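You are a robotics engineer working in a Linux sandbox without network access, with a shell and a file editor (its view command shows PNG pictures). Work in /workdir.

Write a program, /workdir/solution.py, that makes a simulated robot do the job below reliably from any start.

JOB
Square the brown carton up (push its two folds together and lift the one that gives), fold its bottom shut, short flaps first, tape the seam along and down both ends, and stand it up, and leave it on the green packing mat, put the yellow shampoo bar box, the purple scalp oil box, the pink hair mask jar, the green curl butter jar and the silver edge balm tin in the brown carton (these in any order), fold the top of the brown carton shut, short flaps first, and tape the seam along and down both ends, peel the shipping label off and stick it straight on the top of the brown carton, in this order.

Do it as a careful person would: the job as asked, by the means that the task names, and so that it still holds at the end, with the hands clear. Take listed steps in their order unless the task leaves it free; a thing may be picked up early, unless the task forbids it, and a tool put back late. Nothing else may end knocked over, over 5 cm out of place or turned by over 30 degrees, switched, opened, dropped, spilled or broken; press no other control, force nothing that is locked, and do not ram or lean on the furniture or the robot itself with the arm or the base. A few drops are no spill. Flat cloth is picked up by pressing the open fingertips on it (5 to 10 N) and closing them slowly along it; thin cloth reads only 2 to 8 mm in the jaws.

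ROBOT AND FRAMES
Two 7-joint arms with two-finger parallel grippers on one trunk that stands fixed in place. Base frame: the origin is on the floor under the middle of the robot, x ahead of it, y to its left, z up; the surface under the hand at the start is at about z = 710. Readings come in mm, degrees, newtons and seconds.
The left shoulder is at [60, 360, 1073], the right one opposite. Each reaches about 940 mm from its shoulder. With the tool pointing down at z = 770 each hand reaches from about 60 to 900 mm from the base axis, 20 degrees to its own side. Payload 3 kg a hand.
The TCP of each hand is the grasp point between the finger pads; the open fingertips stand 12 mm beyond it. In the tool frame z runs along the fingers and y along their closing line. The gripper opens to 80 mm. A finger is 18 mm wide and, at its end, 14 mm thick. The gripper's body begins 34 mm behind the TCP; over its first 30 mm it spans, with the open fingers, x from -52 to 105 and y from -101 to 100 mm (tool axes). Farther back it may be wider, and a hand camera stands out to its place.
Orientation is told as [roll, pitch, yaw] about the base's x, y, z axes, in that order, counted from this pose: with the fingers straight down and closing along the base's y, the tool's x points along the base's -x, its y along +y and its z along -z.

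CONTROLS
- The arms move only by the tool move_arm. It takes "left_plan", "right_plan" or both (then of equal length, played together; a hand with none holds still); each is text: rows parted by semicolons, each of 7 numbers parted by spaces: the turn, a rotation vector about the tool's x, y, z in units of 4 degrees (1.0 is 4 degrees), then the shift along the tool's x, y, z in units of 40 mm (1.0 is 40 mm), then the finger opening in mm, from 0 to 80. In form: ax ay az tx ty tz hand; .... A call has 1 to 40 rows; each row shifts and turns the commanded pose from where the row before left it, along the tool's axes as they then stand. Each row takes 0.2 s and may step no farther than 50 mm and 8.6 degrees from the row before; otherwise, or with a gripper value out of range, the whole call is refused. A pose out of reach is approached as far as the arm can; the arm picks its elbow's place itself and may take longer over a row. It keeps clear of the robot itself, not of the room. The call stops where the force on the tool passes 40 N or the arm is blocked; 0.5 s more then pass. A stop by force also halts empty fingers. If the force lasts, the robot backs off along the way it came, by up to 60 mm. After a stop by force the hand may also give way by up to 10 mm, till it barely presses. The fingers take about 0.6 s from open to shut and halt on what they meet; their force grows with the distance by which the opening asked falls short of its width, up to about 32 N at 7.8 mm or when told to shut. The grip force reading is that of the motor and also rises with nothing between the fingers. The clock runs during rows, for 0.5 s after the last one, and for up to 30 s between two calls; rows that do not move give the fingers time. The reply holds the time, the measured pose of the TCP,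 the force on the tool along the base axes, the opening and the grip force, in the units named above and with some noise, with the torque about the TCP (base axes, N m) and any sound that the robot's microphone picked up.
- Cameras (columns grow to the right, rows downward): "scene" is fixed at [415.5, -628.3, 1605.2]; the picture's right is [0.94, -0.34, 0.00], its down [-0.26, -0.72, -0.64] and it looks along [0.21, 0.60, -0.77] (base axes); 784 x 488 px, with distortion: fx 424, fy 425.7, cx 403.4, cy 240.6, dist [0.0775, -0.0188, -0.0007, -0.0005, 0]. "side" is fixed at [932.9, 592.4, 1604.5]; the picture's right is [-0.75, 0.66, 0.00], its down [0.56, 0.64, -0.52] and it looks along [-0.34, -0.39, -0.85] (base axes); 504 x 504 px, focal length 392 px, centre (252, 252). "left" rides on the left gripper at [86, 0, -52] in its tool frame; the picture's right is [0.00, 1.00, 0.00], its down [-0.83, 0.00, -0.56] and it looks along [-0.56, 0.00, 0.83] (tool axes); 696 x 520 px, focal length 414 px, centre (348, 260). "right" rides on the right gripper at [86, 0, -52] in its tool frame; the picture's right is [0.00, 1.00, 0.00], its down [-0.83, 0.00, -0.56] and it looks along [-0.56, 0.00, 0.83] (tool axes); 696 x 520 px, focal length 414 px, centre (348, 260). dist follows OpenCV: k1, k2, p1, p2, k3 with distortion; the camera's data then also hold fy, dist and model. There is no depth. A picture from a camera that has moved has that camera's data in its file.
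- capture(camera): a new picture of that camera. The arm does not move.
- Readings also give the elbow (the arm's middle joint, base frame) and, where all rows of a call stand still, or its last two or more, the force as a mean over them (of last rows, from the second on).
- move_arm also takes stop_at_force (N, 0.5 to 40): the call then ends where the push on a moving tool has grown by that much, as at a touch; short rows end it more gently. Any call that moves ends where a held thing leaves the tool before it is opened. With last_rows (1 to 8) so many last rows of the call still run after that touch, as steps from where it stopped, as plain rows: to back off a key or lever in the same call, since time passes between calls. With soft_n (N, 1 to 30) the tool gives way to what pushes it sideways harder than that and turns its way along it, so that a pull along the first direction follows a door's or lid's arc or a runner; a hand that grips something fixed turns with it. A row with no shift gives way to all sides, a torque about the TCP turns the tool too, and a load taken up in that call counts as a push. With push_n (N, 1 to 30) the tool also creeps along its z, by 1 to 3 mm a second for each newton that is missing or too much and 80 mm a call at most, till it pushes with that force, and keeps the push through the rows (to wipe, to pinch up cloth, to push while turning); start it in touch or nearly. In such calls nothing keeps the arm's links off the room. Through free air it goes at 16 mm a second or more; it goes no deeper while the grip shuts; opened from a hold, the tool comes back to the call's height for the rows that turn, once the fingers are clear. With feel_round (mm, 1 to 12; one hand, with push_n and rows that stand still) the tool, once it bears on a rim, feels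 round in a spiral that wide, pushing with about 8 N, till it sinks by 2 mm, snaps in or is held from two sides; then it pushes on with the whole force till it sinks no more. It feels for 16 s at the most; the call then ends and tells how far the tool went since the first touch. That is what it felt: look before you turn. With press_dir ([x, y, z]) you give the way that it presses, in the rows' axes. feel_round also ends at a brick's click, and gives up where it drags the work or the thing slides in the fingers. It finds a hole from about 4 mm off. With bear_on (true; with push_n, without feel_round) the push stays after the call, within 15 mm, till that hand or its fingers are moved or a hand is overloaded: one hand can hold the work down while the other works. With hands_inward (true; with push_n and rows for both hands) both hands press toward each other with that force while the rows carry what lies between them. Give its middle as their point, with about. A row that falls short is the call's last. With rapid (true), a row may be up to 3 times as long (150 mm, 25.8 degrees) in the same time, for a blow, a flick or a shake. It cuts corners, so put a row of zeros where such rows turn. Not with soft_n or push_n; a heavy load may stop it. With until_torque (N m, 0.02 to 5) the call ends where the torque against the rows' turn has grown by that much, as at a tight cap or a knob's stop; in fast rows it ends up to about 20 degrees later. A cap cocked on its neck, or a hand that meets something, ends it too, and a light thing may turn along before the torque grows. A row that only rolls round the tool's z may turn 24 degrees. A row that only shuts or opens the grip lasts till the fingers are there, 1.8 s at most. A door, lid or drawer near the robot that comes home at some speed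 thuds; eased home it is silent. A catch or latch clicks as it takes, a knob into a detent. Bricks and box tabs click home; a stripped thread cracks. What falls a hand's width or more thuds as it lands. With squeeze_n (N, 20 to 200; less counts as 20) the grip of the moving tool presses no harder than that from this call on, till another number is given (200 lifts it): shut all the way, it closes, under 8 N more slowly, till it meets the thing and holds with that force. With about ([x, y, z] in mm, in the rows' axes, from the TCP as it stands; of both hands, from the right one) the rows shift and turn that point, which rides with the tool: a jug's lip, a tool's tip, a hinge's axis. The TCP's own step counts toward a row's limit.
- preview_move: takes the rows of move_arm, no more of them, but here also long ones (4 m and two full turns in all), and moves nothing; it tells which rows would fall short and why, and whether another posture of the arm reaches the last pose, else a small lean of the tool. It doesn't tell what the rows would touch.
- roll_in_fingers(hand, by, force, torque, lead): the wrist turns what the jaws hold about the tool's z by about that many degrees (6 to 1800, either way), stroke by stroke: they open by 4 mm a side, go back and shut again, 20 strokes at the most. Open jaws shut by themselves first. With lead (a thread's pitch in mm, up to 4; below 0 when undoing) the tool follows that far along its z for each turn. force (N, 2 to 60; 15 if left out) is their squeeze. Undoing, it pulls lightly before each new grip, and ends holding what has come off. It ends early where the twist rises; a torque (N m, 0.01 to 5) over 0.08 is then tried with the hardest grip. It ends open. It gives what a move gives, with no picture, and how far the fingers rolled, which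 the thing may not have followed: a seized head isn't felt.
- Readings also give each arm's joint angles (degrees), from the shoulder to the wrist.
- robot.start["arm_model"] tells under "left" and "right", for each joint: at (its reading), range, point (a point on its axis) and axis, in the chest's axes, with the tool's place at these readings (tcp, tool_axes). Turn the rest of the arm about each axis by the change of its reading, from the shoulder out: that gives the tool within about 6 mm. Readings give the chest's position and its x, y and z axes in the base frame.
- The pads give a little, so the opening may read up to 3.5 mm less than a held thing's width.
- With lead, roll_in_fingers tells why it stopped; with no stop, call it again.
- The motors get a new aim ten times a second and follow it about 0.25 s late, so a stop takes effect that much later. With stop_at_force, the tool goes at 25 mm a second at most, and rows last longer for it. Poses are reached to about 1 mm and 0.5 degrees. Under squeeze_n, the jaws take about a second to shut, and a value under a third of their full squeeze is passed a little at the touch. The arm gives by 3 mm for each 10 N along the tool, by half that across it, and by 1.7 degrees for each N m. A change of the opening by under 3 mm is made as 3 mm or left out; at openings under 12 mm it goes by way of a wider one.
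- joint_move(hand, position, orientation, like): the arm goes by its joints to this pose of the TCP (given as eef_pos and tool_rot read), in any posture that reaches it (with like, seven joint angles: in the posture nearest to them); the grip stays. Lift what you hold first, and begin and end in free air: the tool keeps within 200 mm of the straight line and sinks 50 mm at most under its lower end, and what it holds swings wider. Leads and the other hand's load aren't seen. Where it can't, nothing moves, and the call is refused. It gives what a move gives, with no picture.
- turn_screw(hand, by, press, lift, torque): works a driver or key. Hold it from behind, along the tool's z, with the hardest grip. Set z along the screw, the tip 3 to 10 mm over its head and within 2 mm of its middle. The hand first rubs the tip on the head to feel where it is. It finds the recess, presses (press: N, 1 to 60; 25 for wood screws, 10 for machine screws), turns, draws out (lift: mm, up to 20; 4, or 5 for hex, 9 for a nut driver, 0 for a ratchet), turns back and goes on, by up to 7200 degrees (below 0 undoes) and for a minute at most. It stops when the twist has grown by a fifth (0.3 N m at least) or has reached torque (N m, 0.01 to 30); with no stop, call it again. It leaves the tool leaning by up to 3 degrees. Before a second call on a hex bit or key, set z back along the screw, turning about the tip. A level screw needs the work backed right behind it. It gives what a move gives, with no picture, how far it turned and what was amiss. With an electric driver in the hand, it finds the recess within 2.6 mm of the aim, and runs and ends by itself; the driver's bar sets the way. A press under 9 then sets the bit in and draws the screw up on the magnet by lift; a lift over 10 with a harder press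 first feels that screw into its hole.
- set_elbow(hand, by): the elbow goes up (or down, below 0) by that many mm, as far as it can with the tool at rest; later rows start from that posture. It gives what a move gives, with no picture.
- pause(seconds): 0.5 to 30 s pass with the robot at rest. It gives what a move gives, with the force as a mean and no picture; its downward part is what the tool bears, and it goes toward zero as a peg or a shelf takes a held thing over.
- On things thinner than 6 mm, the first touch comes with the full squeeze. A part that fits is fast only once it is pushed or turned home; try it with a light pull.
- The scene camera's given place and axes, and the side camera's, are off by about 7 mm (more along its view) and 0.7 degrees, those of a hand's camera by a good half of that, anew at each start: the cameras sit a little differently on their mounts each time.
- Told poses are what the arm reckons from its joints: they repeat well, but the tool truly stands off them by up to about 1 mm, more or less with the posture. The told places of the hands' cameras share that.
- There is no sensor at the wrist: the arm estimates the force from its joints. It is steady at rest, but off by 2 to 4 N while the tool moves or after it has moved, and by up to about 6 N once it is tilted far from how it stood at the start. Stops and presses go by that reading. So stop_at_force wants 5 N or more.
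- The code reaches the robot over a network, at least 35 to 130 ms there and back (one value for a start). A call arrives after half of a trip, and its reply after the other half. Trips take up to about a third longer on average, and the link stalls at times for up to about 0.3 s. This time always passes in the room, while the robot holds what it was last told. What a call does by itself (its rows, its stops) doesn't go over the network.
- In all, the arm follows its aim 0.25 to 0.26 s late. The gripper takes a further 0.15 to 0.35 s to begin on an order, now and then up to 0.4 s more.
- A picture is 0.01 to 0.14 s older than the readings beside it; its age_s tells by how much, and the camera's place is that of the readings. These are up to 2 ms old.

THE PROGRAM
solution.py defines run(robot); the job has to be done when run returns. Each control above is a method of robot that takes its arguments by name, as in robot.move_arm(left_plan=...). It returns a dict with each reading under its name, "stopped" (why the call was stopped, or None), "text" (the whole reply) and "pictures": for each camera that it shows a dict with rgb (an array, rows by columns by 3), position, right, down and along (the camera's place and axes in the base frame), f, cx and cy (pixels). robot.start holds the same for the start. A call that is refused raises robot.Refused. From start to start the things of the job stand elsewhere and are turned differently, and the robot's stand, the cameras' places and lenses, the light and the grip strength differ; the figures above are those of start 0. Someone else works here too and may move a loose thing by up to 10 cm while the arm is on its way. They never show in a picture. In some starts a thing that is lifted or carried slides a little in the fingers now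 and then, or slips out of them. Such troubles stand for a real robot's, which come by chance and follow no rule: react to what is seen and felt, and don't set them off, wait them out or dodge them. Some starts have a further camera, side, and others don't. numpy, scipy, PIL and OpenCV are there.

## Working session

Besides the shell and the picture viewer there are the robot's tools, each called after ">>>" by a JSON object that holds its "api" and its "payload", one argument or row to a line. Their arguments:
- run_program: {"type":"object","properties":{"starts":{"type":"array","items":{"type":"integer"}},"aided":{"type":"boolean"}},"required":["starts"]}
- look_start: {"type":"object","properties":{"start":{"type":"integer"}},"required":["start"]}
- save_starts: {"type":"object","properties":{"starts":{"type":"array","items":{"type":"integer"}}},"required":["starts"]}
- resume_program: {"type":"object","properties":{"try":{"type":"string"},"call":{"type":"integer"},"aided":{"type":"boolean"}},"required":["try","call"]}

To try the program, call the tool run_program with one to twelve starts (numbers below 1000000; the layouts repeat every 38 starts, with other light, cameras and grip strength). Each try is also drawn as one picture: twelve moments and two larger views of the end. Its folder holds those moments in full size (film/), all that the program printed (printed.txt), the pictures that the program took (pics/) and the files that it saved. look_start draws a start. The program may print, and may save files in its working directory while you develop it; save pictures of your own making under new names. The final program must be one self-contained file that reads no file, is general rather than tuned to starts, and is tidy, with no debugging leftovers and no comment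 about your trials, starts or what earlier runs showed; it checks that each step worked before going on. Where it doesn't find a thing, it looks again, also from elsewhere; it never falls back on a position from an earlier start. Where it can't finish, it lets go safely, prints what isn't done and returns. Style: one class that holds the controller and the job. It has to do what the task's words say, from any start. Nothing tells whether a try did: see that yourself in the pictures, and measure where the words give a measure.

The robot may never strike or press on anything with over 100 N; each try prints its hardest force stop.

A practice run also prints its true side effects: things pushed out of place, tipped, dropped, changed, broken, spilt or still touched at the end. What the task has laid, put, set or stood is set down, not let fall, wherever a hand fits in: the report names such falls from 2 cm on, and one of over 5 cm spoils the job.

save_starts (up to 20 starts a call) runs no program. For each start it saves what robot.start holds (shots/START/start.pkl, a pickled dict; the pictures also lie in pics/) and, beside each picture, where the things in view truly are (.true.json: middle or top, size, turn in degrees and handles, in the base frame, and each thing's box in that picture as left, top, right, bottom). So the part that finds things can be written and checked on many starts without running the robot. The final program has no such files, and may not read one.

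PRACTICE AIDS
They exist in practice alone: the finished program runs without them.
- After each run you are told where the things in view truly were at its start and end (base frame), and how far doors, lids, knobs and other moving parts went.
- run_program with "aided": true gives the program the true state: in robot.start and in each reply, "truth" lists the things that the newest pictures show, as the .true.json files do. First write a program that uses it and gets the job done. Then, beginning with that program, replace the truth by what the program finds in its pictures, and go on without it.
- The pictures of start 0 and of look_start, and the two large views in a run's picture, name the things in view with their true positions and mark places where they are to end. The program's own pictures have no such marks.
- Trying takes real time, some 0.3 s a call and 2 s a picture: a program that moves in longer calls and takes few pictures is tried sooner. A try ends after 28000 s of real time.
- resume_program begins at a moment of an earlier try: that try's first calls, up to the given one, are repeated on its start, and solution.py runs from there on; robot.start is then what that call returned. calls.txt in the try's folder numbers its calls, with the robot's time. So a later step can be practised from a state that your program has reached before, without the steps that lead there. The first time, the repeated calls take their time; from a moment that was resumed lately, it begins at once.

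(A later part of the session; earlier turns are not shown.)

```bash
cd /workdir && sed -n 800,1046p src/c_job.py; cat src/y_run.py src/z_dev.py; cat dev/mk.sh dev/sum.sh
```

```text
    def plan_pick(self, name, place, leans=(LEAN, 0, 22, 30, 38, -13, -22, -30), tilts=(0, -12, 12, -22, 22)):
        """The score, yaw, lean and tilt of the best grasp: one with room, and like the one that loading needs."""
        length, width, _ = self.sizes[name]
        yaws = np.arange(-360, 361, 180) + yaw_of(place) if length > width else np.arange(-240, 121, 15)
        plans = [(-np.inf, 0, LEAN, 0)]
        for yaw, lean, tilt in itertools.product(filter(lambda a: wrist_allows(place, a), yaws), leans, tilts):
            grip = grasp(place, yaw, lean, tilt)
            room = self.room(name, grip) if arm_balls(self.over(grip)) is not None else -np.inf
            score = min(room, 20) + min(room - 8, 0) - 0.35 * abs(lean - LEAN) - 0.6 * abs(tilt) - 0.02 * abs(yaw)
            score -= 15 * sum(apart(grip, T) < 12 and angle_between(grip, T) < 25 for T in self.missed)
            plans.append((score, yaw, lean, tilt))
        return max(plans)

    @staticmethod
    def over(grip):
        """A pose well above a grasp, drawn in toward the shoulder where the arm is stretched."""
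        away = grip[:2, 3] - SHOULDER[:2]
        return shift(*(-away / norm(away) * np.clip(norm(away) - 760, 0, 60)), 200) @ grip

    def midway(self, yaw):
        """A pose high over the goods, with the hand turned half way to this yaw."""
        return shift(min(self.carton[0, 3] - 40, 600), self.carton[1, 3] + 290, 985) @ rz(yaw / 2) @ DOWN

    def carry(self, name, start, goal):
        """Carry one of the goods upright and low, round the others, between grasps given as x, y, yaw, lean and tilt."""
        def pose(key, lift):
            return grasp(shift(*key[:2], TABLE + lift + self.sizes[name][2]), *key[2:])

        def lowest(key):
            return next((lift for lift in range(55, 230, 15) if self.room(name, pose(key, lift), True) > 8), 1000)

        def way(via):
            keys = [start]
            for a, b in ((start, via), (via, goal)):
                keys += list(np.linspace(a, b, int((np.abs(b - a) / [24, 24, 7, 7, 7]).max()) + 2)[1:])
            lifts = ndimage.maximum_filter1d([lowest(key) for key in keys], 3)
            near = sum(norm(key[:2] - T[:2, 3]) < 60 for key in keys for n, T in self.goods.items() if n != name)
            return lifts.sum() + 100 * near, [pose(key, min(lift, 230)) for key, lift in zip(keys, lifts)]

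        start, goal = np.array(start, float), np.array(goal, float)
        spots = [(start[:2] + goal[:2]) / 2] + [(x, goal[1] + y) for x in (450, 550, 650, 750) for y in (0, 80, 160)]
        vias = [np.r_[spot, start[2] + share * (goal[2] - start[2]), start[3:]] for spot in spots for share in (0, 0.5)]
        self.go(min(map(way, vias), key=lambda w: w[0])[1], step=36)

    def pick(self, name, make_room=True):
        """Grip one of the goods with the left hand. Returns the x, y, yaw, lean and tilt of the grasp."""
        self.see_good(name)
        score, *pose = self.plan_pick(name, self.goods[name])
        if score == -np.inf:
            raise RuntimeError('the %s is out of reach' % name)
        grip = grasp(self.goods[name], *pose)
        neighbours = [n for n, T in self.goods.items() if n != name and apart(T, grip) < 75]
        if make_room and neighbours and self.room(name, grip) < 0:
            self.set_aside(neighbours[0], self.pick(neighbours[0], False))
            return self.pick(name, False)
        self.go([self.midway(pose[0]), self.over(grip), raised(grip, 45)], jaws={'left': self.gape(name)})
        self.move(grip, step=15, stop_at_force=10)
        if is_near(self.aim['left'], grip):
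            self.go(jaws={'left': 0}, rest=1)
        if abs(self.opening('left') - self.sizes[name][1] + 1.5) > 5:
            self.missed.append(grip)
            raise RuntimeError('the hand missed the %s' % name)
        self.way_back['left'] = lambda: (self.lift(960, ['left']), self.put_down('left', [self.midway(pose[0]), self.over(grip)], grip))
        return (*grip[:2, 3], *pose)

    def set_aside(self, name, start):
        """Put the thing that the hand has gripped down on a free spot, where it can be taken with ease."""
        def merit(plan):
            place, yaw = plan
            return min(self.room(name, grasp(place, yaw, *start[3:])), self.plan_pick(name, place, [LEAN], [0])[0])

        spots = [(self.mat[0] + x, self.mat[1] + 172, MAT) for x in range(-115, 60, 35)] + self.vacated
        spots = [raised(shift(*p), self.sizes[name][2]) for p in spots]
        place, yaw = max(((p @ rz(a), a) for p in spots for a in range(-195, 121, 15) if wrist_allows(p, a)), key=merit)
        grip = grasp(place, yaw, *start[3:])
        self.carry(name, start, (*place[:2, 3], yaw, *start[3:]))
        self.put_down('left', [raised(grip, 50)], grip)
        self.go([self.over(grip), self.midway(yaw)])
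        self.goods[name] = place

    def load(self, name):
        """Take one of the goods and set it down in its place in the carton."""
        start = self.pick(name)
        if abs(start[3] - LEAN) > 18 or start[4]:
            self.set_aside(name, start)
            start = self.pick(name)
        along, slant, lowest = SLOTS[name]
        _, width, height = self.sizes[name]
        if name == 'green jar' and self.sizes['yellow box'] != GOODS['yellow box']:
            along, slant = -along, -slant

        def slot(z, y=along, tilt=slant):
            return self.carton @ rz(-90) @ shift(7, y, z - MAT) @ rx(tilt) @ ry(LEAN) @ DOWN

        passing = MAT + CREASE['top'] + 27 + height
        expected = lowest + height - GOODS[name][2]
        self.carry(name, start, (*slot(passing, 255)[:2, 3], yaw_of(self.carton) - 90, LEAN, 0))
        self.follow_carton()
        self.go([slot(passing, 215, 0), slot(passing, 80, 0), slot(passing - 5)], step=36)
        self.go(slot(expected + 35), step=15)
        self.move(slot(lowest), step=5, stop_at_force=6)
        if not self.holds('left') or self.aim['left'][2, 3] > expected + 28:
            raise RuntimeError('the %s did not go into the carton' % name)
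        self.go(jaws={'left': width + 8}, rest=1)
        self.note_packed(name)
        self.go([slot(830), slot(970)], step=25)

    def note_packed(self, name):
        place = self.goods.pop(name)
        self.vacated.append((*place[:2, 3], place[2, 3] - self.sizes[name][2]))
        self.packed.append(name)

    def is_packed(self, name):
        """Whether this thing was let go in the carton, or else has slipped from the hand and shows in it."""
        self.see_carton()
        if name in self.goods:
            view = self.look_from('left', self.carton @ rz(-90) @ shift(20, 0, 270) @ ry(22) @ DOWN)
            score, place, _ = max((find_good(view, name, self.carton[:2, 3], 130, MAT + z) for z in (6, 40)), key=lambda f: f[0])
            if score > 0.55 and (np.abs(apply(inv(self.carton), place[:3, 3])[:2]) < [LONG, WIDE]).all():
                self.note_packed(name)
            self.step_back()
        return name in self.packed

    def fill(self):
        self.until(lambda: self.see_carton() == SPREAD, self.spread_longs)
        self.bring_to('across')
        self.until(lambda: self.flaps_are(OPEN_WIDE, SPREAD), self.bend_shorts_out)
        for name in GOODS:
            if name not in self.goods:
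                self.see_good(name)
        for name in SLOTS:
            self.until(lambda: self.is_packed(name), lambda: self.load(name), 4)

    def raise_shorts(self):
        """Get under the short flaps, which lie flat outside, and bring them upright."""
        frame = self.carton @ rz(-90) @ shift(0, 0, CREASE['top'] - 4)

        def under(side, angle, gap=0.0, out=0.0, up=0.0):
            return outer_face(frame @ shift(0, side * out, up), side, LONG, angle, 64, np.interp(angle, [-60, 20], [35, 25]), gap)

        self.pair(lambda s: under(s, -88, 4, 28, 150), opening=80)
        self.pair(lambda s, out: under(s, -88, 4, out), [28, 0], step=25)
        self.pair(under, [-80, -65, -50, -35, -15, 0, 15, 30, 45], step=10)
        self.wait(3)
        self.pair(lambda s, v: under(s, *v), [(25,), (5,), (-15, 10), (-15, 10, 20, 90)], step=20)

    # ------------------------------------------------------------------ label

    def peel_label(self):
        """Scoop the overhanging end of the label up between the open fingers, pinch it, and draw the label off."""
        self.see_label()
        # The edge of the label has to meet the lower pad above its groove, in which it would stick.
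        scoop = (-68, -21), (-50, -21), (-50, -12), (-47.5, -1), (-41, 10), (-35, 17), (-30, 20)
        self.go(self.parking(1), lower_tip(self.label, -68, 100, 80), jaws={'left': 8, 'right': 80})
        self.go(right=lower_tip(self.label, -68, 20, 80), step=25)
        self.go(right=[lower_tip(self.label, x, z, 80) for x, z in scoop], step=8)
        for opening in (60, 40, 20, 0):
            self.go(right=lower_tip(self.label, *scoop[-1], opening), jaws={'right': opening}, step=4, rest=1)
        self.go(right=[lower_tip(self.label, x, z) for x, z in ((-20, 50), (0, 80), (0, 170))], step=10)

    def stick_label(self):
        """Lay the label along the right half of the top, and press it on."""
        top = self.carton @ shift(-3, -33, CREASE['top'] + 2)

        def dab(x, z):
            return top @ shift(x + 3, 10, z) @ rz(-15) @ rx(-30) @ shift(0, -9, 12) @ edgewise(1)

        self.peel_label()
        self.go(right=[lower_tip(top, 0, 150, 0, 50), lower_tip(top, 4, 98, 0, 45)], step=25)
        self.go(right=[lower_tip(top, x, z, 0, 45) for x, z in ((4, 80), (-16, 56), (-27, 34), (-31, 20))], step=5)
        # The glue holds on to the lower finger, so the other hand keeps the label down while that finger draws out.
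        self.go([shift(30, 150, 40) @ dab(40, 20), dab(40, 20), dab(40, 6)], step=30)
        self.bear_down('left', lambda z: dab(40, z), -2, 9, step=2)
        self.go(right=lower_tip(top, -31, 20, 16, 45), jaws={'right': 16}, step=4, rest=2)
        self.go(right=[lower_tip(top, x, z, 16, 45) for x, z in ((-55, 19), (-70, 21))], step=6)
        self.move(right=[top @ shift(0, y, z) @ inv(top) @ self.aim['right'] for y, z in ((-60, 25), (-200, 170))])
        for x in (0, -38):
            self.go([raised(self.aim['left'], 14), dab(x, 12), dab(x, 5)], step=20)
            self.bear_down('left', lambda z: dab(x, z), -2, 9, step=2)
        self.go([dab(-38, 30), shift(0, 150, 130) @ dab(0, 30)])

    def label_is_on(self):
        """Whether the label lies on the top, along the seam."""
        self.see_carton()
        top = self.carton @ shift(0, 0, CREASE['top'] + BOARD)
        view = self.look_down('right', top[:2, 3])
        fits = [fit_label(view, top @ shift(x, y, 0)) for x in (-15, 0, 15) for y in (-40, -25)]
        steps, place = max(fits, key=lambda fit: fit[0].sum())
        self.step_back()
        return np.sort(steps)[1] > 0.15 and abs(wrap(yaw_of(place) - yaw_of(top), 90)) < 10

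    def is_on_mat(self):
        corners = apply(self.carton, rectangle((-LONG - BOARD, LONG + BOARD), (-WIDE - BOARD, WIDE + BOARD)))
        return (np.abs(corners[:, :2] - self.mat) < MAT_HALF).all()

    def push_onto_mat(self):
        """A carton that was drawn over the near edge of the mat, to be within reach, is pushed back."""
        goal = on_mat(self.mat[0] - 22, self.carton[1, 3])
        self.shove('right', shift(-LONG - BOARD - 9, 0, CREASE['top'] - 12) @ DOWN, [-1, 0, 0], goal)

    # ------------------------------------------------------------------ the job

    def stand_up(self):
        self.until(lambda: self.see_carton(FLAT, LYING, TUBE) == TUBE, self.erect, 6)

    def fold_bottom(self):
        self.bring_to('tube')
        self.until(lambda: self.flaps_are(BOTTOM_SHORTS, TUBE), self.fold_shorts)
        self.bring_to('along')
        self.until(lambda: self.flaps_are(BOTTOM_ROOF, BOTTOM_SHORTS), self.fold_longs)

    def turn_upright(self):
        def is_upright():
            self.see_carton(UPRIGHT, BOTTOM_SHUT)
            self.shape = UPRIGHT if abs(yaw_of(self.carton)) > 45 else BOTTOM_SHUT
            return self.shape == UPRIGHT

        self.until(is_upright, self.stand_upright)

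    def fold_top(self):
        self.until(lambda: self.flaps_are(SPREAD, OPEN_WIDE), self.raise_shorts)
        self.until(lambda: self.flaps_are(TOP_SHORTS, SPREAD), self.fold_shorts)
        self.bring_to('along')
        self.until(lambda: self.flaps_are(TOP_ROOF, TOP_SHORTS), self.fold_longs)

    def put_label_on(self):
        self.until(self.label_is_on, self.stick_label)

    def leave_on_mat(self):
        if not self.is_on_mat():
            self.until(lambda: self.see_carton() and self.is_on_mat(), self.push_onto_mat)

    def run(self):
        steps = [('find the things', self.survey), ('square the carton up', self.stand_up), ('fold the bottom', self.fold_bottom),
                 ('tape the bottom', self.tape), ('stand the carton up', self.turn_upright), ('put the goods in', self.fill),
                 ('fold the top', self.fold_top), ('tape the top', self.tape), ('stick the label on', self.put_label_on),
                 ('leave the carton on the mat', self.leave_on_mat)]
        while steps:
            try:
                steps[0][1]()
            except (RuntimeError, self.robot.Refused) as trouble:
                with contextlib.suppress(RuntimeError, self.robot.Refused):
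                    self.draw_clear()
                print('Stopped, as %s. Not done: %s.' % (trouble, ', '.join(name for name, _ in steps)))
                return
            steps.pop(0)
        print('The carton is packed, taped and labelled.')


def run(robot):
    Packer(robot).run()

import pickle, sys, traceback
NAMES = {'silver tin': 'silver edge balm tin', 'yellow box': 'yellow shampoo bar box', 'pink jar': 'pink hair mask jar', 'purple box': 'purple scalp oil box', 'green jar': 'green curl butter jar'}
def r1(v, n=0): return str(np.round(np.asarray(v, float), n).tolist() if n else np.round(np.asarray(v, float)).astype(int).tolist()).replace(' ', '')
class Aided(Packer):
    """logs only; truth (if any) is never used for control"""
    count = 0
    def __init__(s, robot):
        super().__init__(robot); s.logf = open('log.txt', 'w'); s.known = {}; s.fresh = {}; s.calls = 0; s.learn()
    def log(s, *a): print(*a, file=s.logf, flush=True)
    def learn(s, reply=None):
        s.fresh = {t['name']: t for t in (reply or s.now).get('truth') or []}
        for n, t in s.fresh.items():
            if n in s.known and 'carton' not in n and 'gun' not in n and 'centre' in t and t['centre'][2] < 750 and s.known[n]['centre'][2] < 750 and norm(np.subtract(t['centre'], s.known[n]['centre'])) > 5:
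                s.log('MOVED', n, r1(s.known[n]['centre']), r1(t['centre']), t.get('tilt'))
        s.known.update(s.fresh)
    def state(s):
        d = s.fresh; c = d.get('brown carton'); g = d.get('red tape gun')
        o = ['C%s y%.0f t%.0f' % (r1(c['centre']), c['yaw'], c['tilt'])] if c else []
        o += sorted(''.join(w[0] for w in n.split()[2:]) + '=%.0f' % t['now'] for n, t in d.items() if 'now' in t and abs(t['now']) > 1.5 and n[13:] not in ('back wall',))
        if g and g['centre'][2] > 741: o.append('G%s t%.0f' % (r1(g['centre']), g['tilt']))
        g = d.get('shipping label')
        if g and abs(g['centre'][2] - 785) > 1: o.append('LAB%s y%.0f t%.0f' % (r1(g['centre']), g['yaw'], g['tilt']))
        return ' '.join(o)
    def where(s):
        f = sys._getframe(2)
        while f.f_code.co_name in ('move', 'go', 'pair', 'roll', '<lambda>', 'wait', 'note', 'lift', 'travel', '<listcomp>', 'look_from', 'look_down', 'picture'): f = f.f_back
        return '%s:%d' % (f.f_code.co_name, f.f_lineno)
    def note(s, reply):
        super().note(reply); s.learn(); s.calls += 1
        extra = [l for l in reply['text'].split('\n') if not l.startswith(('left_', 'right_', 'time', 'chest', 'left joints', 'right joints', 'stops so', 'pict', 'truth'))]
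        s.log('%4.0f #%d %-18s' % (reply['time_s'], s.calls, s.where()), ' | '.join('%s F%s M%s o%.1f' % (r1(reply[h + '_eef_pos']), r1(s.force(h)), r1(s.moment(h)[1], 2), s.opening(h)) for h in HANDS), s.state(), ' '.join(extra)[:200])
        if sys._getframe(1).f_code.co_name == 'travel': s.log('      JM', s.was, '->', r1(reply['left_joint angles']), r1(reply['right_joint angles']), '%.1f' % (reply['time_s'] - s.t0))
        s.was = r1(reply['left_joint angles']) + r1(reply['right_joint angles']); s.t0 = reply['time_s']
        if reply['stopped'] and 'as much as was asked' not in reply['text'] or 'short' in reply['text']:
            s.log('      q', r1(reply['left_joint angles']), r1(reply['right_joint angles']))
    def shot(s, cam, tag):
        r = s.robot.capture(camera=cam); s.learn(r); p = r['pictures'][cam]; s.calls += 1
        s.count += 1; name = '%03d_%s_%s' % (s.count, tag.replace('_', '-').replace(' ', '-'), cam)
        cv2.imwrite(name + '.png', np.asarray(p['rgb'])[:, :, ::-1])
        pickle.dump({'pic': {k: p[k] for k in p if k != 'rgb'}, 'truth': r.get('truth'), 'tool': {h: s.tool(h) for h in HANDS}, 'guess': s.carton, 'shape': s.shape, 'mat': s.mat, 'mounts': s.mounts,
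                     'state': {k: v for k, v in vars(s).items() if k in ('mat', 'mounts', 'carton', 'shape', 'skew', 'gun', 'gun_home', 'label', 'goods', 'sizes', 'packed', 'vacated')}, 'call': s.calls}, open(name + '.pkl', 'wb'))
        return p
    def picture(s, hand):
        view = read_picture(s.shot(hand, s.where().split(':')[0]), hand); view.pose = view.told @ s.mounts[hand]
        return view
    def see_carton(s, *shapes):
        old = s.carton; r = super().see_carton(*shapes)
        s.log('LOOK %d' % s.count, s.shape, r1(s.carton[:2, 3]), '%.1f' % yaw_of(s.carton), 'skew %.0f' % s.skew, 'off', r1((s.carton - old)[:2, 3]), '%.0f' % wrap(yaw_of(s.carton) - yaw_of(old), 180), s.state())
        return r
    def follow_carton(s):
        old = s.carton; super().follow_carton(); s.log('FOLLOW', r1((s.carton - old)[:2, 3], 1), '%.1f' % wrap(yaw_of(s.carton) - yaw_of(old)))
    def seek(s, hand, name, *a):
        n0 = s.count; r = super().seek(hand, name, *a); t = s.known.get({'tape gun': 'red tape gun', 'label': 'shipping label'}.get(name) or NAMES[name])
        s.log('SEEK %d' % s.count, name, s.count - n0, r1(r[0][:3, 3]), '%.0f' % yaw_of(r[0]), 'tilt %.0f' % np.degrees(np.arccos(min(r[0][2, 2], 1))), r[1:], 'err %s' % r1(r[0][:2, 3] - t['centre'][:2], 1) if t else '')
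        return r
    def until(s, done, action, tries=3):
        def act():
            try: action()
            except RuntimeError as e:
                at = [(f.name, f.lineno) for f in traceback.extract_tb(e.__traceback__)[1:] if f.name not in ('<lambda>', 'go', 'pair', 'until', 'act')][:3]
                s.log('TROUBLE', e, at); print('%.0f' % s.now['time_s'], str(e)[:110].replace('a hand did not get where it was sent', ''), at[-1]); raise
        def check():
            ok = done()
            if not ok and done.__name__ not in ('<lambda>',) or not ok and action.__name__ not in ('erect', '<lambda>', 'grab'): s.log('UNDONE', action.__name__); print('%.0f' % s.now['time_s'], 'undone', action.__name__)
            return ok
        super().until(check, act, tries)
    def survey(s):
        super().survey(); t = s.known.get('green packing mat')
        s.log('MAT', r1(s.mat, 1), t and t['top'])
def run(robot):
    b = Aided(robot); b.run()
    b.log('END', r1(b.mat, 1), [r1(M[:3, 3], 1) for M in b.mounts.values()])
    b.shot('scene', 'end')
#!/bin/bash
# dev/mk.sh [experiment.py] : solution.py = program + dev logging + experiment;  dev/mk.sh final : program only
cd /workdir
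if [ "$1" = final ]; then cat src/a_geo.py src/b_vision.py src/c_job.py src/y_run.py > solution.py
else cat src/a_geo.py src/b_vision.py src/c_job.py src/z_dev.py $1 > solution.py; fi
python -c "import solution"
#!/bin/bash
# dev/sum.sh RUNNO : troubles and end state of each start
for d in /workdir/runs/$1_*; do echo "== ${d##*/} $(tail -1 $d/printed.txt | cut -c1-90)"; grep "TROUBLE\|UNDONE" $d/log.txt | sed 's/a hand did not get where it was sent//; s/ (the readings.*measured one//; s/; the commanded pose is now the measured one//; s/the force on the tool//' | cut -c1-170; done
```

```bash
cd /workdir && cat src/b_vision.py
```

```text
# ---------------------------------------------------------------------- pictures


def read_picture(picture, hand=None):
    """A hand camera's picture as brightness and two hues, all logarithmic so that the light only shifts them."""
    rgb = cv2.GaussianBlur(np.asarray(picture['rgb'], np.float32), (0, 0), 1.0)
    red, green, blue = np.moveaxis(np.log(rgb + 4), 2, 0)
    told = shift(*picture['position'])
    told[:3, :3] = Rotation.from_matrix(np.c_[picture['right'], picture['down'], picture['along']]).as_matrix()
    rows, columns = np.indices(red.shape)
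    fingers = (rows > picture['cy'] + 112) & (np.abs(columns - picture['cx']) > 108)
    warmth, tint = red - blue, 2 * green - red - blue
    wood = (warmth > 0.1) & (warmth < 1.1) & (np.abs(tint - 0.1) < 0.3) & ~fingers
    if wood.mean() > 0.1:
        # Colour cast and sheen are taken out by giving the table the same tint all over the picture.
        usual = np.median(tint[wood])
        local = cv2.medianBlur(np.uint8(np.where(wood, tint, usual)[::4, ::4] * 200 + 100), 41)
        tint = tint - (cv2.resize(np.float32(local), tint.shape[::-1]) - 100) / 200 + 0.15
    return SimpleNamespace(hand=hand, told=told, pose=told, f=picture['f'], centre=np.array([picture['cx'], picture['cy']]) - 0.5,
                           free=np.float32(~fingers), light=np.log(rgb.mean(2) + 4), warmth=warmth, tint=tint,
                           greenness=rgb[..., 1] - rgb[..., 0] + 0.01)


def all_of(*margins):
    """Evidence from -1 to 1 that all of these margins are positive."""
    return np.clip(np.minimum.reduce(margins) / 0.08, -1, 1).astype(np.float32)


def colour(view, name):
    warmth, tint = view.warmth, view.tint
    if name == 'green':
        return all_of(tint - warmth * 0.8 + 0.05, tint - 0.25, warmth + 0.35)
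    if name == 'yellow':
        return all_of(tint - 0.3, warmth - tint + 0.05)
    if name == 'purple':
        return all_of(-0.1 - tint, 0.3 - warmth)
    if name == 'pink':
        return all_of(-0.1 - tint, warmth + 0.4 * tint + 0.1, 1.05 - warmth)
    return all_of(-0.25 - tint, warmth - 0.9)


def project(view, points):
    local = apply(inv(view.pose), points)
    return (view.centre + view.f * local[..., :2] / np.maximum(local[..., 2:], 1)).astype(np.float32)


def sample(view, image, points):
    """The image where these points (rows by columns by 3) show; 0 outside it and behind the fingers."""
    pixels = project(view, points)
    inside = cv2.remap(view.free, pixels, None, cv2.INTER_LINEAR) > 0.99
    return cv2.remap(np.float32(image), pixels, None, cv2.INTER_LINEAR) * inside


def plan_view(view, image, middle, half, z, scale=1.0):
    """The image laid out on the level plane at height z: rows along x, columns along y, scale mm apart."""
    corner = np.asarray(middle, float)[:2] - half
    size = np.int32(2 * np.ones(2) * half / scale) + 1
    grid = np.moveaxis(np.indices(size), 0, 2) * scale + corner
    values = sample(view, image, np.dstack([grid, np.full(size, z)]))
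    return SimpleNamespace(eye=view.pose[:3, 3], corner=corner, z=z, scale=scale, grid=grid, values=values)


def outline(plan, parts):
    """The cells of a plan view that these convex parts, each given by its corners, hide from the camera."""
    mask = np.zeros(plan.values.shape, np.uint8)
    for points in parts:
        rays = points - plan.eye
        spots = plan.eye[:2] + rays[:, :2] * (plan.z - plan.eye[2]) / np.minimum(rays[:, 2:], -20)
        hull = cv2.convexHull(np.int32((spots - plan.corner)[:, ::-1] * 16 / plan.scale))
        cv2.fillConvexPoly(mask, hull, 1, shift=4)
    return mask


def cover(plans, parts):
    """The evidence under the outline of these parts, in square mm."""
    return sum(cv2.sumElems(cv2.bitwise_and(p.values, p.values, mask=outline(p, parts)))[0] * p.scale ** 2 for p in plans)


def climb(score, start, strides, halvings=5):
    """Pattern search. Returns the best score and where it was found."""
    at, strides = np.array(start, float), np.array(strides, float)
    best = score(at)
    for _ in range(halvings + 1):
        for _ in range(12):
            before = best
            for stride in np.diag(strides)[strides > 0]:
                for sign in SIDES:
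                    value = score(at + sign * stride)
                    if value > best:
                        best, at = value, at + sign * stride
                        break
            if best == before:
                break
        strides = strides / 2
    return best, at


def cuboid(xs, ys, zs):
    return np.array(list(itertools.product(xs, ys, zs)), float)


def cylinder(x, y, radius, zs):
    return np.array([(x + radius * cosd(a), y + radius * sind(a), z) for a in range(0, 360, 15) for z in zs])


def along_lines(view, lines, offsets, count=20):
    """The brightness along these lines and beside them: lines by offsets (in pixels) by points."""
    ends = project(view, np.asarray(lines, float))
    way = ends[:, 1] - ends[:, 0]
    normal = way[:, ::-1] * [1, -1] / np.maximum(norm(way, axis=1, keepdims=True), 1e-6)
    points = ends[:, None, :1] + np.linspace(0.08, 0.92, count)[:, None] * way[:, None, None]
    points = (points + np.reshape(offsets, (-1, 1, 1)) * normal[:, None, None]).reshape(-1, count, 2).astype(np.float32)
    light = cv2.remap(view.light, points, None, cv2.INTER_LINEAR)
    light[cv2.remap(view.free, points, None, cv2.INTER_LINEAR) < 0.99] = np.nan
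    return light.reshape(len(ends), len(offsets), count)


def edge_strength(view, lines):
    """From 0 to 1 for each line: how much of it lies on an edge in the picture."""
    light = along_lines(view, lines, (-2, 0, 2))
    return np.nan_to_num(np.minimum((light.max(1) - light.min(1)) / 0.15, 1)).mean(1)


# ---------------------------------------------------------------------- the mat, and the cameras' mounts


def find_mat(views):
    """The middle of the mat, from what green shows inside its border and not outside it; None if too little does."""
    plans = [plan_view(v, colour(v, 'green') > 0, (680, 60), np.array([400, 520]), MAT, 4.0) for v in views]
    green = np.max([p.values for p in plans], 0)
    inner, border, outer = (cv2.boxFilter(green, -1, tuple(np.int32(MAT_HALF[::-1] / 4 + grow) * 2 + 1), normalize=False,
                                          borderType=cv2.BORDER_CONSTANT) for grow in (-4, 0, 4))
    score = (border - inner) - 2 * (outer - border) + 0.1 * inner
    best = np.unravel_index(score.argmax(), score.shape)
    return plans[0].grid[best] if border[best] > 400 else None


def mat_edges(view, mat, parts):
    """Where the mat's edges show beside the parts: rows of the ray in the camera's frame, the axis and the side."""
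    hidden = plan_view(view, view.free, mat, MAT_HALF + 30, MAT, 2.0)
    covered = cv2.dilate(outline(hidden, parts), np.ones((9, 9)))
    offsets = np.arange(-14, 14.1, 0.5)
    rows = []
    for axis, side in itertools.product((0, 1), SIDES):
        for along in np.arange(18 - MAT_HALF[1 - axis], MAT_HALF[1 - axis] - 17, 14):
            points = np.tile([*mat, MAT - 0.5], (len(offsets), 1))
            points[:, axis] += side * (MAT_HALF[axis] + offsets)
            points[:, 1 - axis] += along
            green = sample(view, view.greenness, points[None])[0]
            inside, outside = np.median(green[:8]), np.median(green[-8:])
            if not green.all() or inside < 3 or outside > -3 or covered[tuple(np.int32((points[28, :2] - hidden.corner) / 2))]:
                continue
            share = np.clip((green - outside) / (inside - outside) * 1.6 - 0.3, 0, 1)
            if share[:10].min() > 0.6 and share[-10:].max() < 0.4:
                local = apply(inv(view.pose), points[0] + (share.sum() - 0.5) * (points[1] - points[0]))
                rows.append([*local / norm(local), axis, side])
    return np.reshape(rows, (-1, 5))


def mount(values):
    T = shift(*values[:3])
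    T[:3, :3] = Rotation.from_rotvec(np.radians(values[3:6])).as_matrix()
    return T


def calibrate(sightings, mat):
    """The middle of the mat and the error of each camera's mount that make all sightings of the mat's edges agree."""
    def misfit(p):
        mounts = {'left': mount(p[2:8]), 'right': mount(p[8:])}
        gaps = []
        for hand, told, rows in sightings:
            pose = told @ mounts[hand]
            rays, axis = rows[:, :3] @ pose[:3, :3].T, np.int32(rows[:, 3])
            spots = pose[:3, 3] + rays * (MAT - 0.5 - pose[2, 3]) / rays[:, 2:]
            gap = (spots[np.arange(len(axis)), axis] - p[axis] - rows[:, 4] * MAT_HALF[axis]) * rays[:, 2] ** 2
            gaps.append(0.5 * gap / (1 + (gap / 1.5) ** 2) ** 0.25)
        return np.concatenate(gaps + [(p[:2] - mat) / 30, p[2:] / np.tile([3, 3, 4, 0.4, 0.4, 0.4], 2)])

    p = least_squares(misfit, np.r_[mat, np.zeros(12)], max_nfev=20).x
    return p[:2], {'left': mount(p[2:8]), 'right': mount(p[8:])}


# ---------------------------------------------------------------------- the carton


def flap_corners(end, axis, side, angle):
    """Crease, tip, tip, crease of a short (axis 0) or long (axis 1) flap that is folded in by this angle."""
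    out, half = (LONG, WIDE) if axis == 0 else (WIDE, LONG)
    crease = CREASE[end] - (4 if axis == 0 else 0)
    corners = np.array([(side * (out + BOARD * cosd(angle) - r * sind(angle)), s * (half - 2), crease + r * cosd(angle) + BOARD * sind(angle))
                        for r, s in ((0, -1), (FLAP, -1), (FLAP, 1), (0, 1))])
    return corners if axis == 0 else corners[:, [1, 0, 2]]


def carton_parts(shape, skew=0.0, bend=0.0):
    """The carton as convex parts in its own frame."""
    if shape == FLAT:
        return [cuboid(FLAT_HALF[0] * np.array(SIDES), FLAT_HALF[1] * np.array(SIDES), (0, 10))]
    if shape == LYING:
        box = cuboid(FLAT_HALF[0] * np.array(SIDES), (LONG + BOARD) * np.array(SIDES), (0, 2 * (WIDE + BOARD)))
        return [box + np.outer(box[:, 2] - WIDE - BOARD, [0, sind(skew), 0])]
    end, shorts, longs = shape
    parts = [cuboid((LONG + BOARD) * np.array(SIDES), (WIDE + BOARD) * np.array(SIDES), (0, CREASE[end]))]
    parts += [flap_corners(end, axis, side, angle) for axis, angle in enumerate((shorts + bend, longs)) for side in SIDES if angle < 80]
    return [p + np.outer(p[:, 1], [sind(skew), 0, 0]) for p in parts]


def placed(T, parts):
    return [apply(T, p) for p in parts]


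def off_mat(views, mat, scale):
    """Plan views of the mat, positive where something hides it."""
    return [plan_view(v, -colour(v, 'green'), mat, MAT_HALF - 3, MAT, scale) for v in views]


def misfit_of(plans, parts):
    """The share of these parts' outline, with a margin round it, on which the pictures say otherwise."""
    wrong = area = 1.0
    for plan in plans:
        inside = outline(plan, parts)
        near = (cv2.dilate(inside, np.ones((61, 61))) > 0) & (plan.values != 0)
        wrong += ((plan.values > 0) != inside)[near].sum()
        area += near.sum()
    return wrong / area


def fit_carton(views, mat, shape, starts):
    """The misfit, place and skew of the carton whose outline best covers what is hidden of the mat."""
    def parts(p):
        return placed(on_mat(*p[:3]), carton_parts(shape, *p[3:]))

    def score(plans):
        return lambda p: cover(plans, parts(p)) - 3 * p[3] ** 2 - 0.5 * p[4] ** 2

    rough, fine = off_mat(views, mat, 3.0), off_mat(views, mat, 1.0)
    tries = [climb(score(rough), (*T[:2, 3], yaw_of(T), 0, 0), (16, 16, 6, 0, 0), 2) for T in starts]
    _, p = climb(score(fine), max(tries, key=lambda t: t[0])[1], (4, 4, 2, 2 * (shape != FLAT), 6 * (shape == OPEN_WIDE)), 3)
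    return misfit_of(fine, parts(p)), on_mat(*p[:3]), p[3]


def flat_marks(views, place):
    """How plainly the two slits, and the outline, of the flat carton show at this place."""
    x, y = FLAT_HALF
    slits = [[(s * (x - FLAP), LONG - WIDE + d, 11), (s * x, LONG - WIDE + d, 11)] for s in SIDES for d in (-4, -2, 0, 2, 4)]
    corners = [(x, y, 9), (x, -y, 9), (-x, -y, 9), (-x, y, 9)]
    dark, rim = [], []
    for view in views:
        light = along_lines(view, apply(place, slits), (-7, 0, 7))
        dark.append(np.nan_to_num(np.minimum((np.minimum(light[:, 0], light[:, 2]) - light[:, 1]) / 0.25, 1)).mean(1).reshape(2, -1).max(1))
        rim.append(edge_strength(view, apply(place, list(zip(corners, np.roll(corners, 1, 0))))))
    return np.max(dark, 0).mean() + 0.5 * np.max(rim, 0).mean()


def settle_flat(views, mat, place):
    """Tell the flat carton's ends apart. Where it lies right across the mat, its marks also tell how far along it is."""
    plans = off_mat(views, mat, 1.0)

    def merit(y, turned):
        T = place @ shift(0, y, 0) @ rz(turned)
        return flat_marks(views, T) - 8 * misfit_of(plans, placed(T, carton_parts(FLAT))) - abs(y) / 2000 - turned / 1800, T

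    return max((merit(y, turned) for y in range(-72, 73, 4) for turned in (0, 180)), key=lambda m: m[0])[1]


def find_flat(views, mat):
    """The marks' score and the place of the flat carton, wherever it lies on or partly on the mat."""
    rough = off_mat(views, mat, 4.0)
    hidden = np.max([p.values for p in rough], 0) > 0
    middle = rough[0].grid[hidden].mean(0) if hidden.any() else mat
    found = []
    for yaw in range(0, 180, 20):
        _, p = climb(lambda p: cover(rough, placed(on_mat(*p), carton_parts(FLAT))), (*middle, yaw), (32, 32, 8), 3)
        if all(norm(p[:2] - q[:2]) > 10 or abs(wrap(p[2] - q[2], 180)) > 4 for q in found):
            found.append(p)
    fits = [fit_carton(views, mat, FLAT, [on_mat(*p)]) for p in found]
    rated = [(flat_marks(views, T @ rz(a)) - 8 * misfit, T @ rz(a)) for misfit, T, _ in fits for a in (0, 180)]
    return max(rated, key=lambda r: r[0])


def flutes(views, place, skew, end, axis, side, angle):
    """How strongly the ripple of cut board shows where the tip of this flap would be at about this angle."""
    tips = np.array([flap_corners(end, axis, side, angle + more)[1:3] for more in range(-22, 23, 2)])
    tips[..., 0] += tips[..., 1] * sind(skew)
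    along = np.arange(int(0.84 * norm(tips[0, 0] - tips[0, 1])))
    ripples = np.exp(2j * np.pi * along[:, None] / (FLUTE_PITCH * np.linspace(0.96, 1.04, 5))) / len(along)
    strength = 0
    for view in views:
        steps = np.nan_to_num(np.diff(along_lines(view, apply(place, tips), np.arange(-3, 4), len(along) + 1)))
        strength = strength + np.abs(np.clip(steps, -0.1, 0.1) @ ripples).max((1, 2))
    return strength.max()


def tape_shows(view, frame, places, warmer=0.22):
    """For each of these places along the frame's x: whether it is warmer than the card on both sides, or has a sheen."""
    bands = np.array([np.linspace(-46, -34, 7), np.linspace(-14, 14, 7), np.linspace(34, 46, 7)])
    points = apply(frame, [[(x + dx, y, 0) for dx in (-4, 0, 4) for y in band] for x in places for band in bands])
    hues = np.stack([np.median(sample(view, image, points), 1) for image in (view.warmth, view.tint)], 1).reshape(-1, 3, 2)
    steps = hues[:, 1:2] - hues[:, ::2]
    return ((steps[..., 0] > warmer) | (norm(steps, axis=2) > 0.22)).all(1)


# ---------------------------------------------------------------------- the tape gun, the label and the goods


GUN_RED = [cuboid((-153, -24), (-28, -6), (-15, 15)), cylinder(35, 9, 37, (27,))]
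GUN_BULK = np.vstack([GUN_RED[0], cylinder(35, 9, 54, (-29, 29)), cylinder(142, -52, 12, (-29, 29))])


def mean_under(plan, values, points, hole=None):
    """For each cell: the mean of the values under this convex outline, less a hole, with its origin at the cell."""
    reach = int(np.abs(points[:, :2]).max() / plan.scale) + 1
    kernel = np.zeros((2 * reach + 1,) * 2, np.uint8)
    for corners, fill in ((points, 1), (hole, 0)):
        if corners is not None:
            cv2.fillConvexPoly(kernel, cv2.convexHull(np.int32((corners[:, 1::-1] / plan.scale + reach) * 16)), fill, shift=4)
    return cv2.filter2D(np.float32(values), -1, np.float32(kernel) / kernel.sum(), borderType=cv2.BORDER_CONSTANT)


def disc(radius):
    return cylinder(0, 0, radius, (0,))


def peak(plan, score):
    cell = np.unravel_index(score.argmax(), score.shape)
    return float(score[cell]), plan.grid[cell]


def resting(x, y, yaw, roll=0.0, pitch=0.0):
    """The tape gun with the middle of its roll over this point and its lowest point on the table."""
    T = shift(x, y, 0) @ rz(yaw) @ ry(pitch) @ rx(roll) @ shift(-35, -9, 0)
    return raised(T, TABLE - apply(T, GUN_BULK)[:, 2].min())


def match(plans, parts):
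    """Up to 1: how well the outline of these parts agrees with the evidence."""
    return cover(plans, parts) / sum(max(outline(p, parts).sum(), (p.values > 0).sum(), 1) * p.scale ** 2 for p in plans)


def find_gun(views, middle):
    """How well the red handle and hub of the tape gun show, and its place. From two sides, a gun that lies askew is told too."""
    def score(plans):
        return lambda p: cover(plans, placed(resting(*p), GUN_RED)) - 12 * np.abs(p[3:]).sum()

    reds = [colour(v, 'red') for v in views]
    rough = [plan_view(v, red, middle, 320, 760, 3.0) for v, red in zip(views, reds)]
    _, hub = peak(rough[0], sum(mean_under(p, np.maximum(p.values, 0), disc(36)) for p in rough))
    fine = [plan_view(v, red, hub, 240, 750) for v, red in zip(views, reds)]
    strides = np.array([8, 8, 8, 8, 8]) * (np.arange(5) < (5 if len(views) > 1 else 3))
    tries = [climb(score(rough), (*hub, yaw, 0, 0), 2 * strides, 2) for yaw in range(0, 360, 30)]
    _, p = climb(score(fine), max(tries, key=lambda t: t[0])[1], strides / 2, 4)
    return match(fine, placed(resting(*p), GUN_RED)), resting(*p)


def rectangle(xs, ys):
    return cuboid(xs, ys, (0,))[[0, 1, 3, 2]]


def sides_of(corners):
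    return np.stack([corners, np.roll(corners, 1, 0)], 1)


def fit_label(view, place):
    """How much brighter the label is than what lies around it, edge by edge, and the place where that is most."""
    def steps(p):
        edges = apply(shift(*p[:2], place[2, 3]) @ rz(p[2]), sides_of(rectangle((-57, 57), (-38, 38))))
        light = along_lines(view, edges, (-2, -1, 1, 2))
        return np.nan_to_num(np.clip(light[:, 2:].mean(1) - light[:, :2].mean(1), -0.8, 0.8)).mean(1)

    starts = [(*apply(place, [x, y, 0])[:2], yaw_of(place)) for x in range(-16, 17, 2) for y in range(-9, 10, 3)]
    _, p = climb(lambda p: steps(p).sum(), max(starts, key=lambda p: steps(p).sum()), (4, 4, 4), 5)
    return steps(p), shift(*p[:2], place[2, 3]) @ rz(p[2])


def find_label(view, middle):
    """How plainly a bright label shows on the dark feeder (about 1 at best), and its place."""
    plan = plan_view(view, view.light - np.median(view.light), middle, 320, FEEDER_TOP, 3.0)
    margins = [rectangle((-20, 80), (43, 55)), rectangle((-20, 80), (-55, -43)), rectangle((62, 80), (-55, 55))]
    found = []
    for yaw in range(-180, 180, 6):
        label, *around = (mean_under(plan, plan.values, apply(rz(yaw), r)) for r in [rectangle((-54, 54), (-35, 35))] + margins)
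        found.append((*peak(plan, label - np.max(around, 0)), yaw))
    contrast, spot, yaw = max(found, key=lambda f: f[0])
    return contrast / 1.2, fit_label(view, shift(*spot, FEEDER_TOP) @ rz(yaw))[1]


def find_box(view, name, middle, half, floor):
    """How well the best outline of this box matches its colour (up to 1), the middle of its top, and its size as it lies."""
    evidence = cv2.morphologyEx(colour(view, name.split()[0]), cv2.MORPH_CLOSE, np.ones((7, 7)))
    rough = plan_view(view, evidence, middle, half, floor + 25, 3.0)
    _, spot = peak(rough, mean_under(rough, np.maximum(rough.values, 0), disc(26)))
    plan = plan_view(view, evidence, spot, 90, floor + 25)
    fits = []
    for size in {s for s in itertools.permutations(GOODS[name]) if s[0] >= s[1]}:
        def parts(p):
            return placed(shift(*p[:2], floor) @ rz(p[2]), [cuboid(*np.outer(size[:2], (-0.5, 0.5)), (0, size[2]))])

        tries = [climb(lambda p: cover([plan], parts(p)), (*spot, yaw), (8, 8, 16), 5) for yaw in (0, 60, 120)]
        _, p = max(tries, key=lambda t: t[0])
        fits.append((match([plan], parts(p)) - 0.06 * (size != GOODS[name]), shift(*p[:2], floor + size[2]) @ rz(p[2]), size))
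    return max(fits, key=lambda f: f[0])


def find_lid(view, name, middle, half, floor):
    """How plainly the lid of this jar or tin shows (up to 1), the middle of its top, and its size."""
    size = GOODS[name]
    plan = plan_view(view, view.free, middle, half, floor + size[2])
    points = np.dstack([plan.grid, np.full(plan.values.shape, plan.z)])
    light, warmth, tint = (sample(view, image, points) for image in (view.light, view.warmth, view.tint))
    seen = cv2.erode(plan.values, np.ones((5, 5))) > 0.99
    slopes = [(cv2.Sobel(c, -1, 0, 1) + 1j * cv2.Sobel(c, -1, 1, 0)) / 8 * seen for c in (light, warmth, tint)]
    edges = sum(s ** 2 for s in slopes) / (sum(np.abs(s) ** 2 for s in slopes) + 0.02 ** 2)
    around = np.arange(-30, 31)[:, None] + 1j * np.arange(-30, 31)

    def circle(radius):
        kernel = np.maximum(1 - np.abs(np.abs(around) - radius) / 1.5, 0) * np.exp(2j * np.angle(around))
        kernel /= np.abs(kernel).sum()
        return sum(cv2.filter2D(np.float32(part(edges)), -1, np.float32(part(kernel))) for part in (np.real, np.imag))

    rims = {n: mean_under(plan, sample(view, colour(view, n) > 0, points), disc(24), disc(19)) for n in ('pink', 'green')}
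    rim = rims.get(name.split()[0], 1 - sum(rims.values()))
    print_on_it = np.minimum(mean_under(plan, np.abs(slopes[0]), disc(11)) / 0.025, 1)
    score, spot = peak(plan, (circle(17) + circle(size[0] / 2 - 0.5)) / 2 * np.clip(1.5 * rim - 0.2, 0, 1) * print_on_it)
    return score, shift(*spot, plan.z), size


def find_good(view, name, middle, half=280, floor=TABLE):
    return (find_box if 'box' in name else find_lid)(view, name, middle, half, floor)
```

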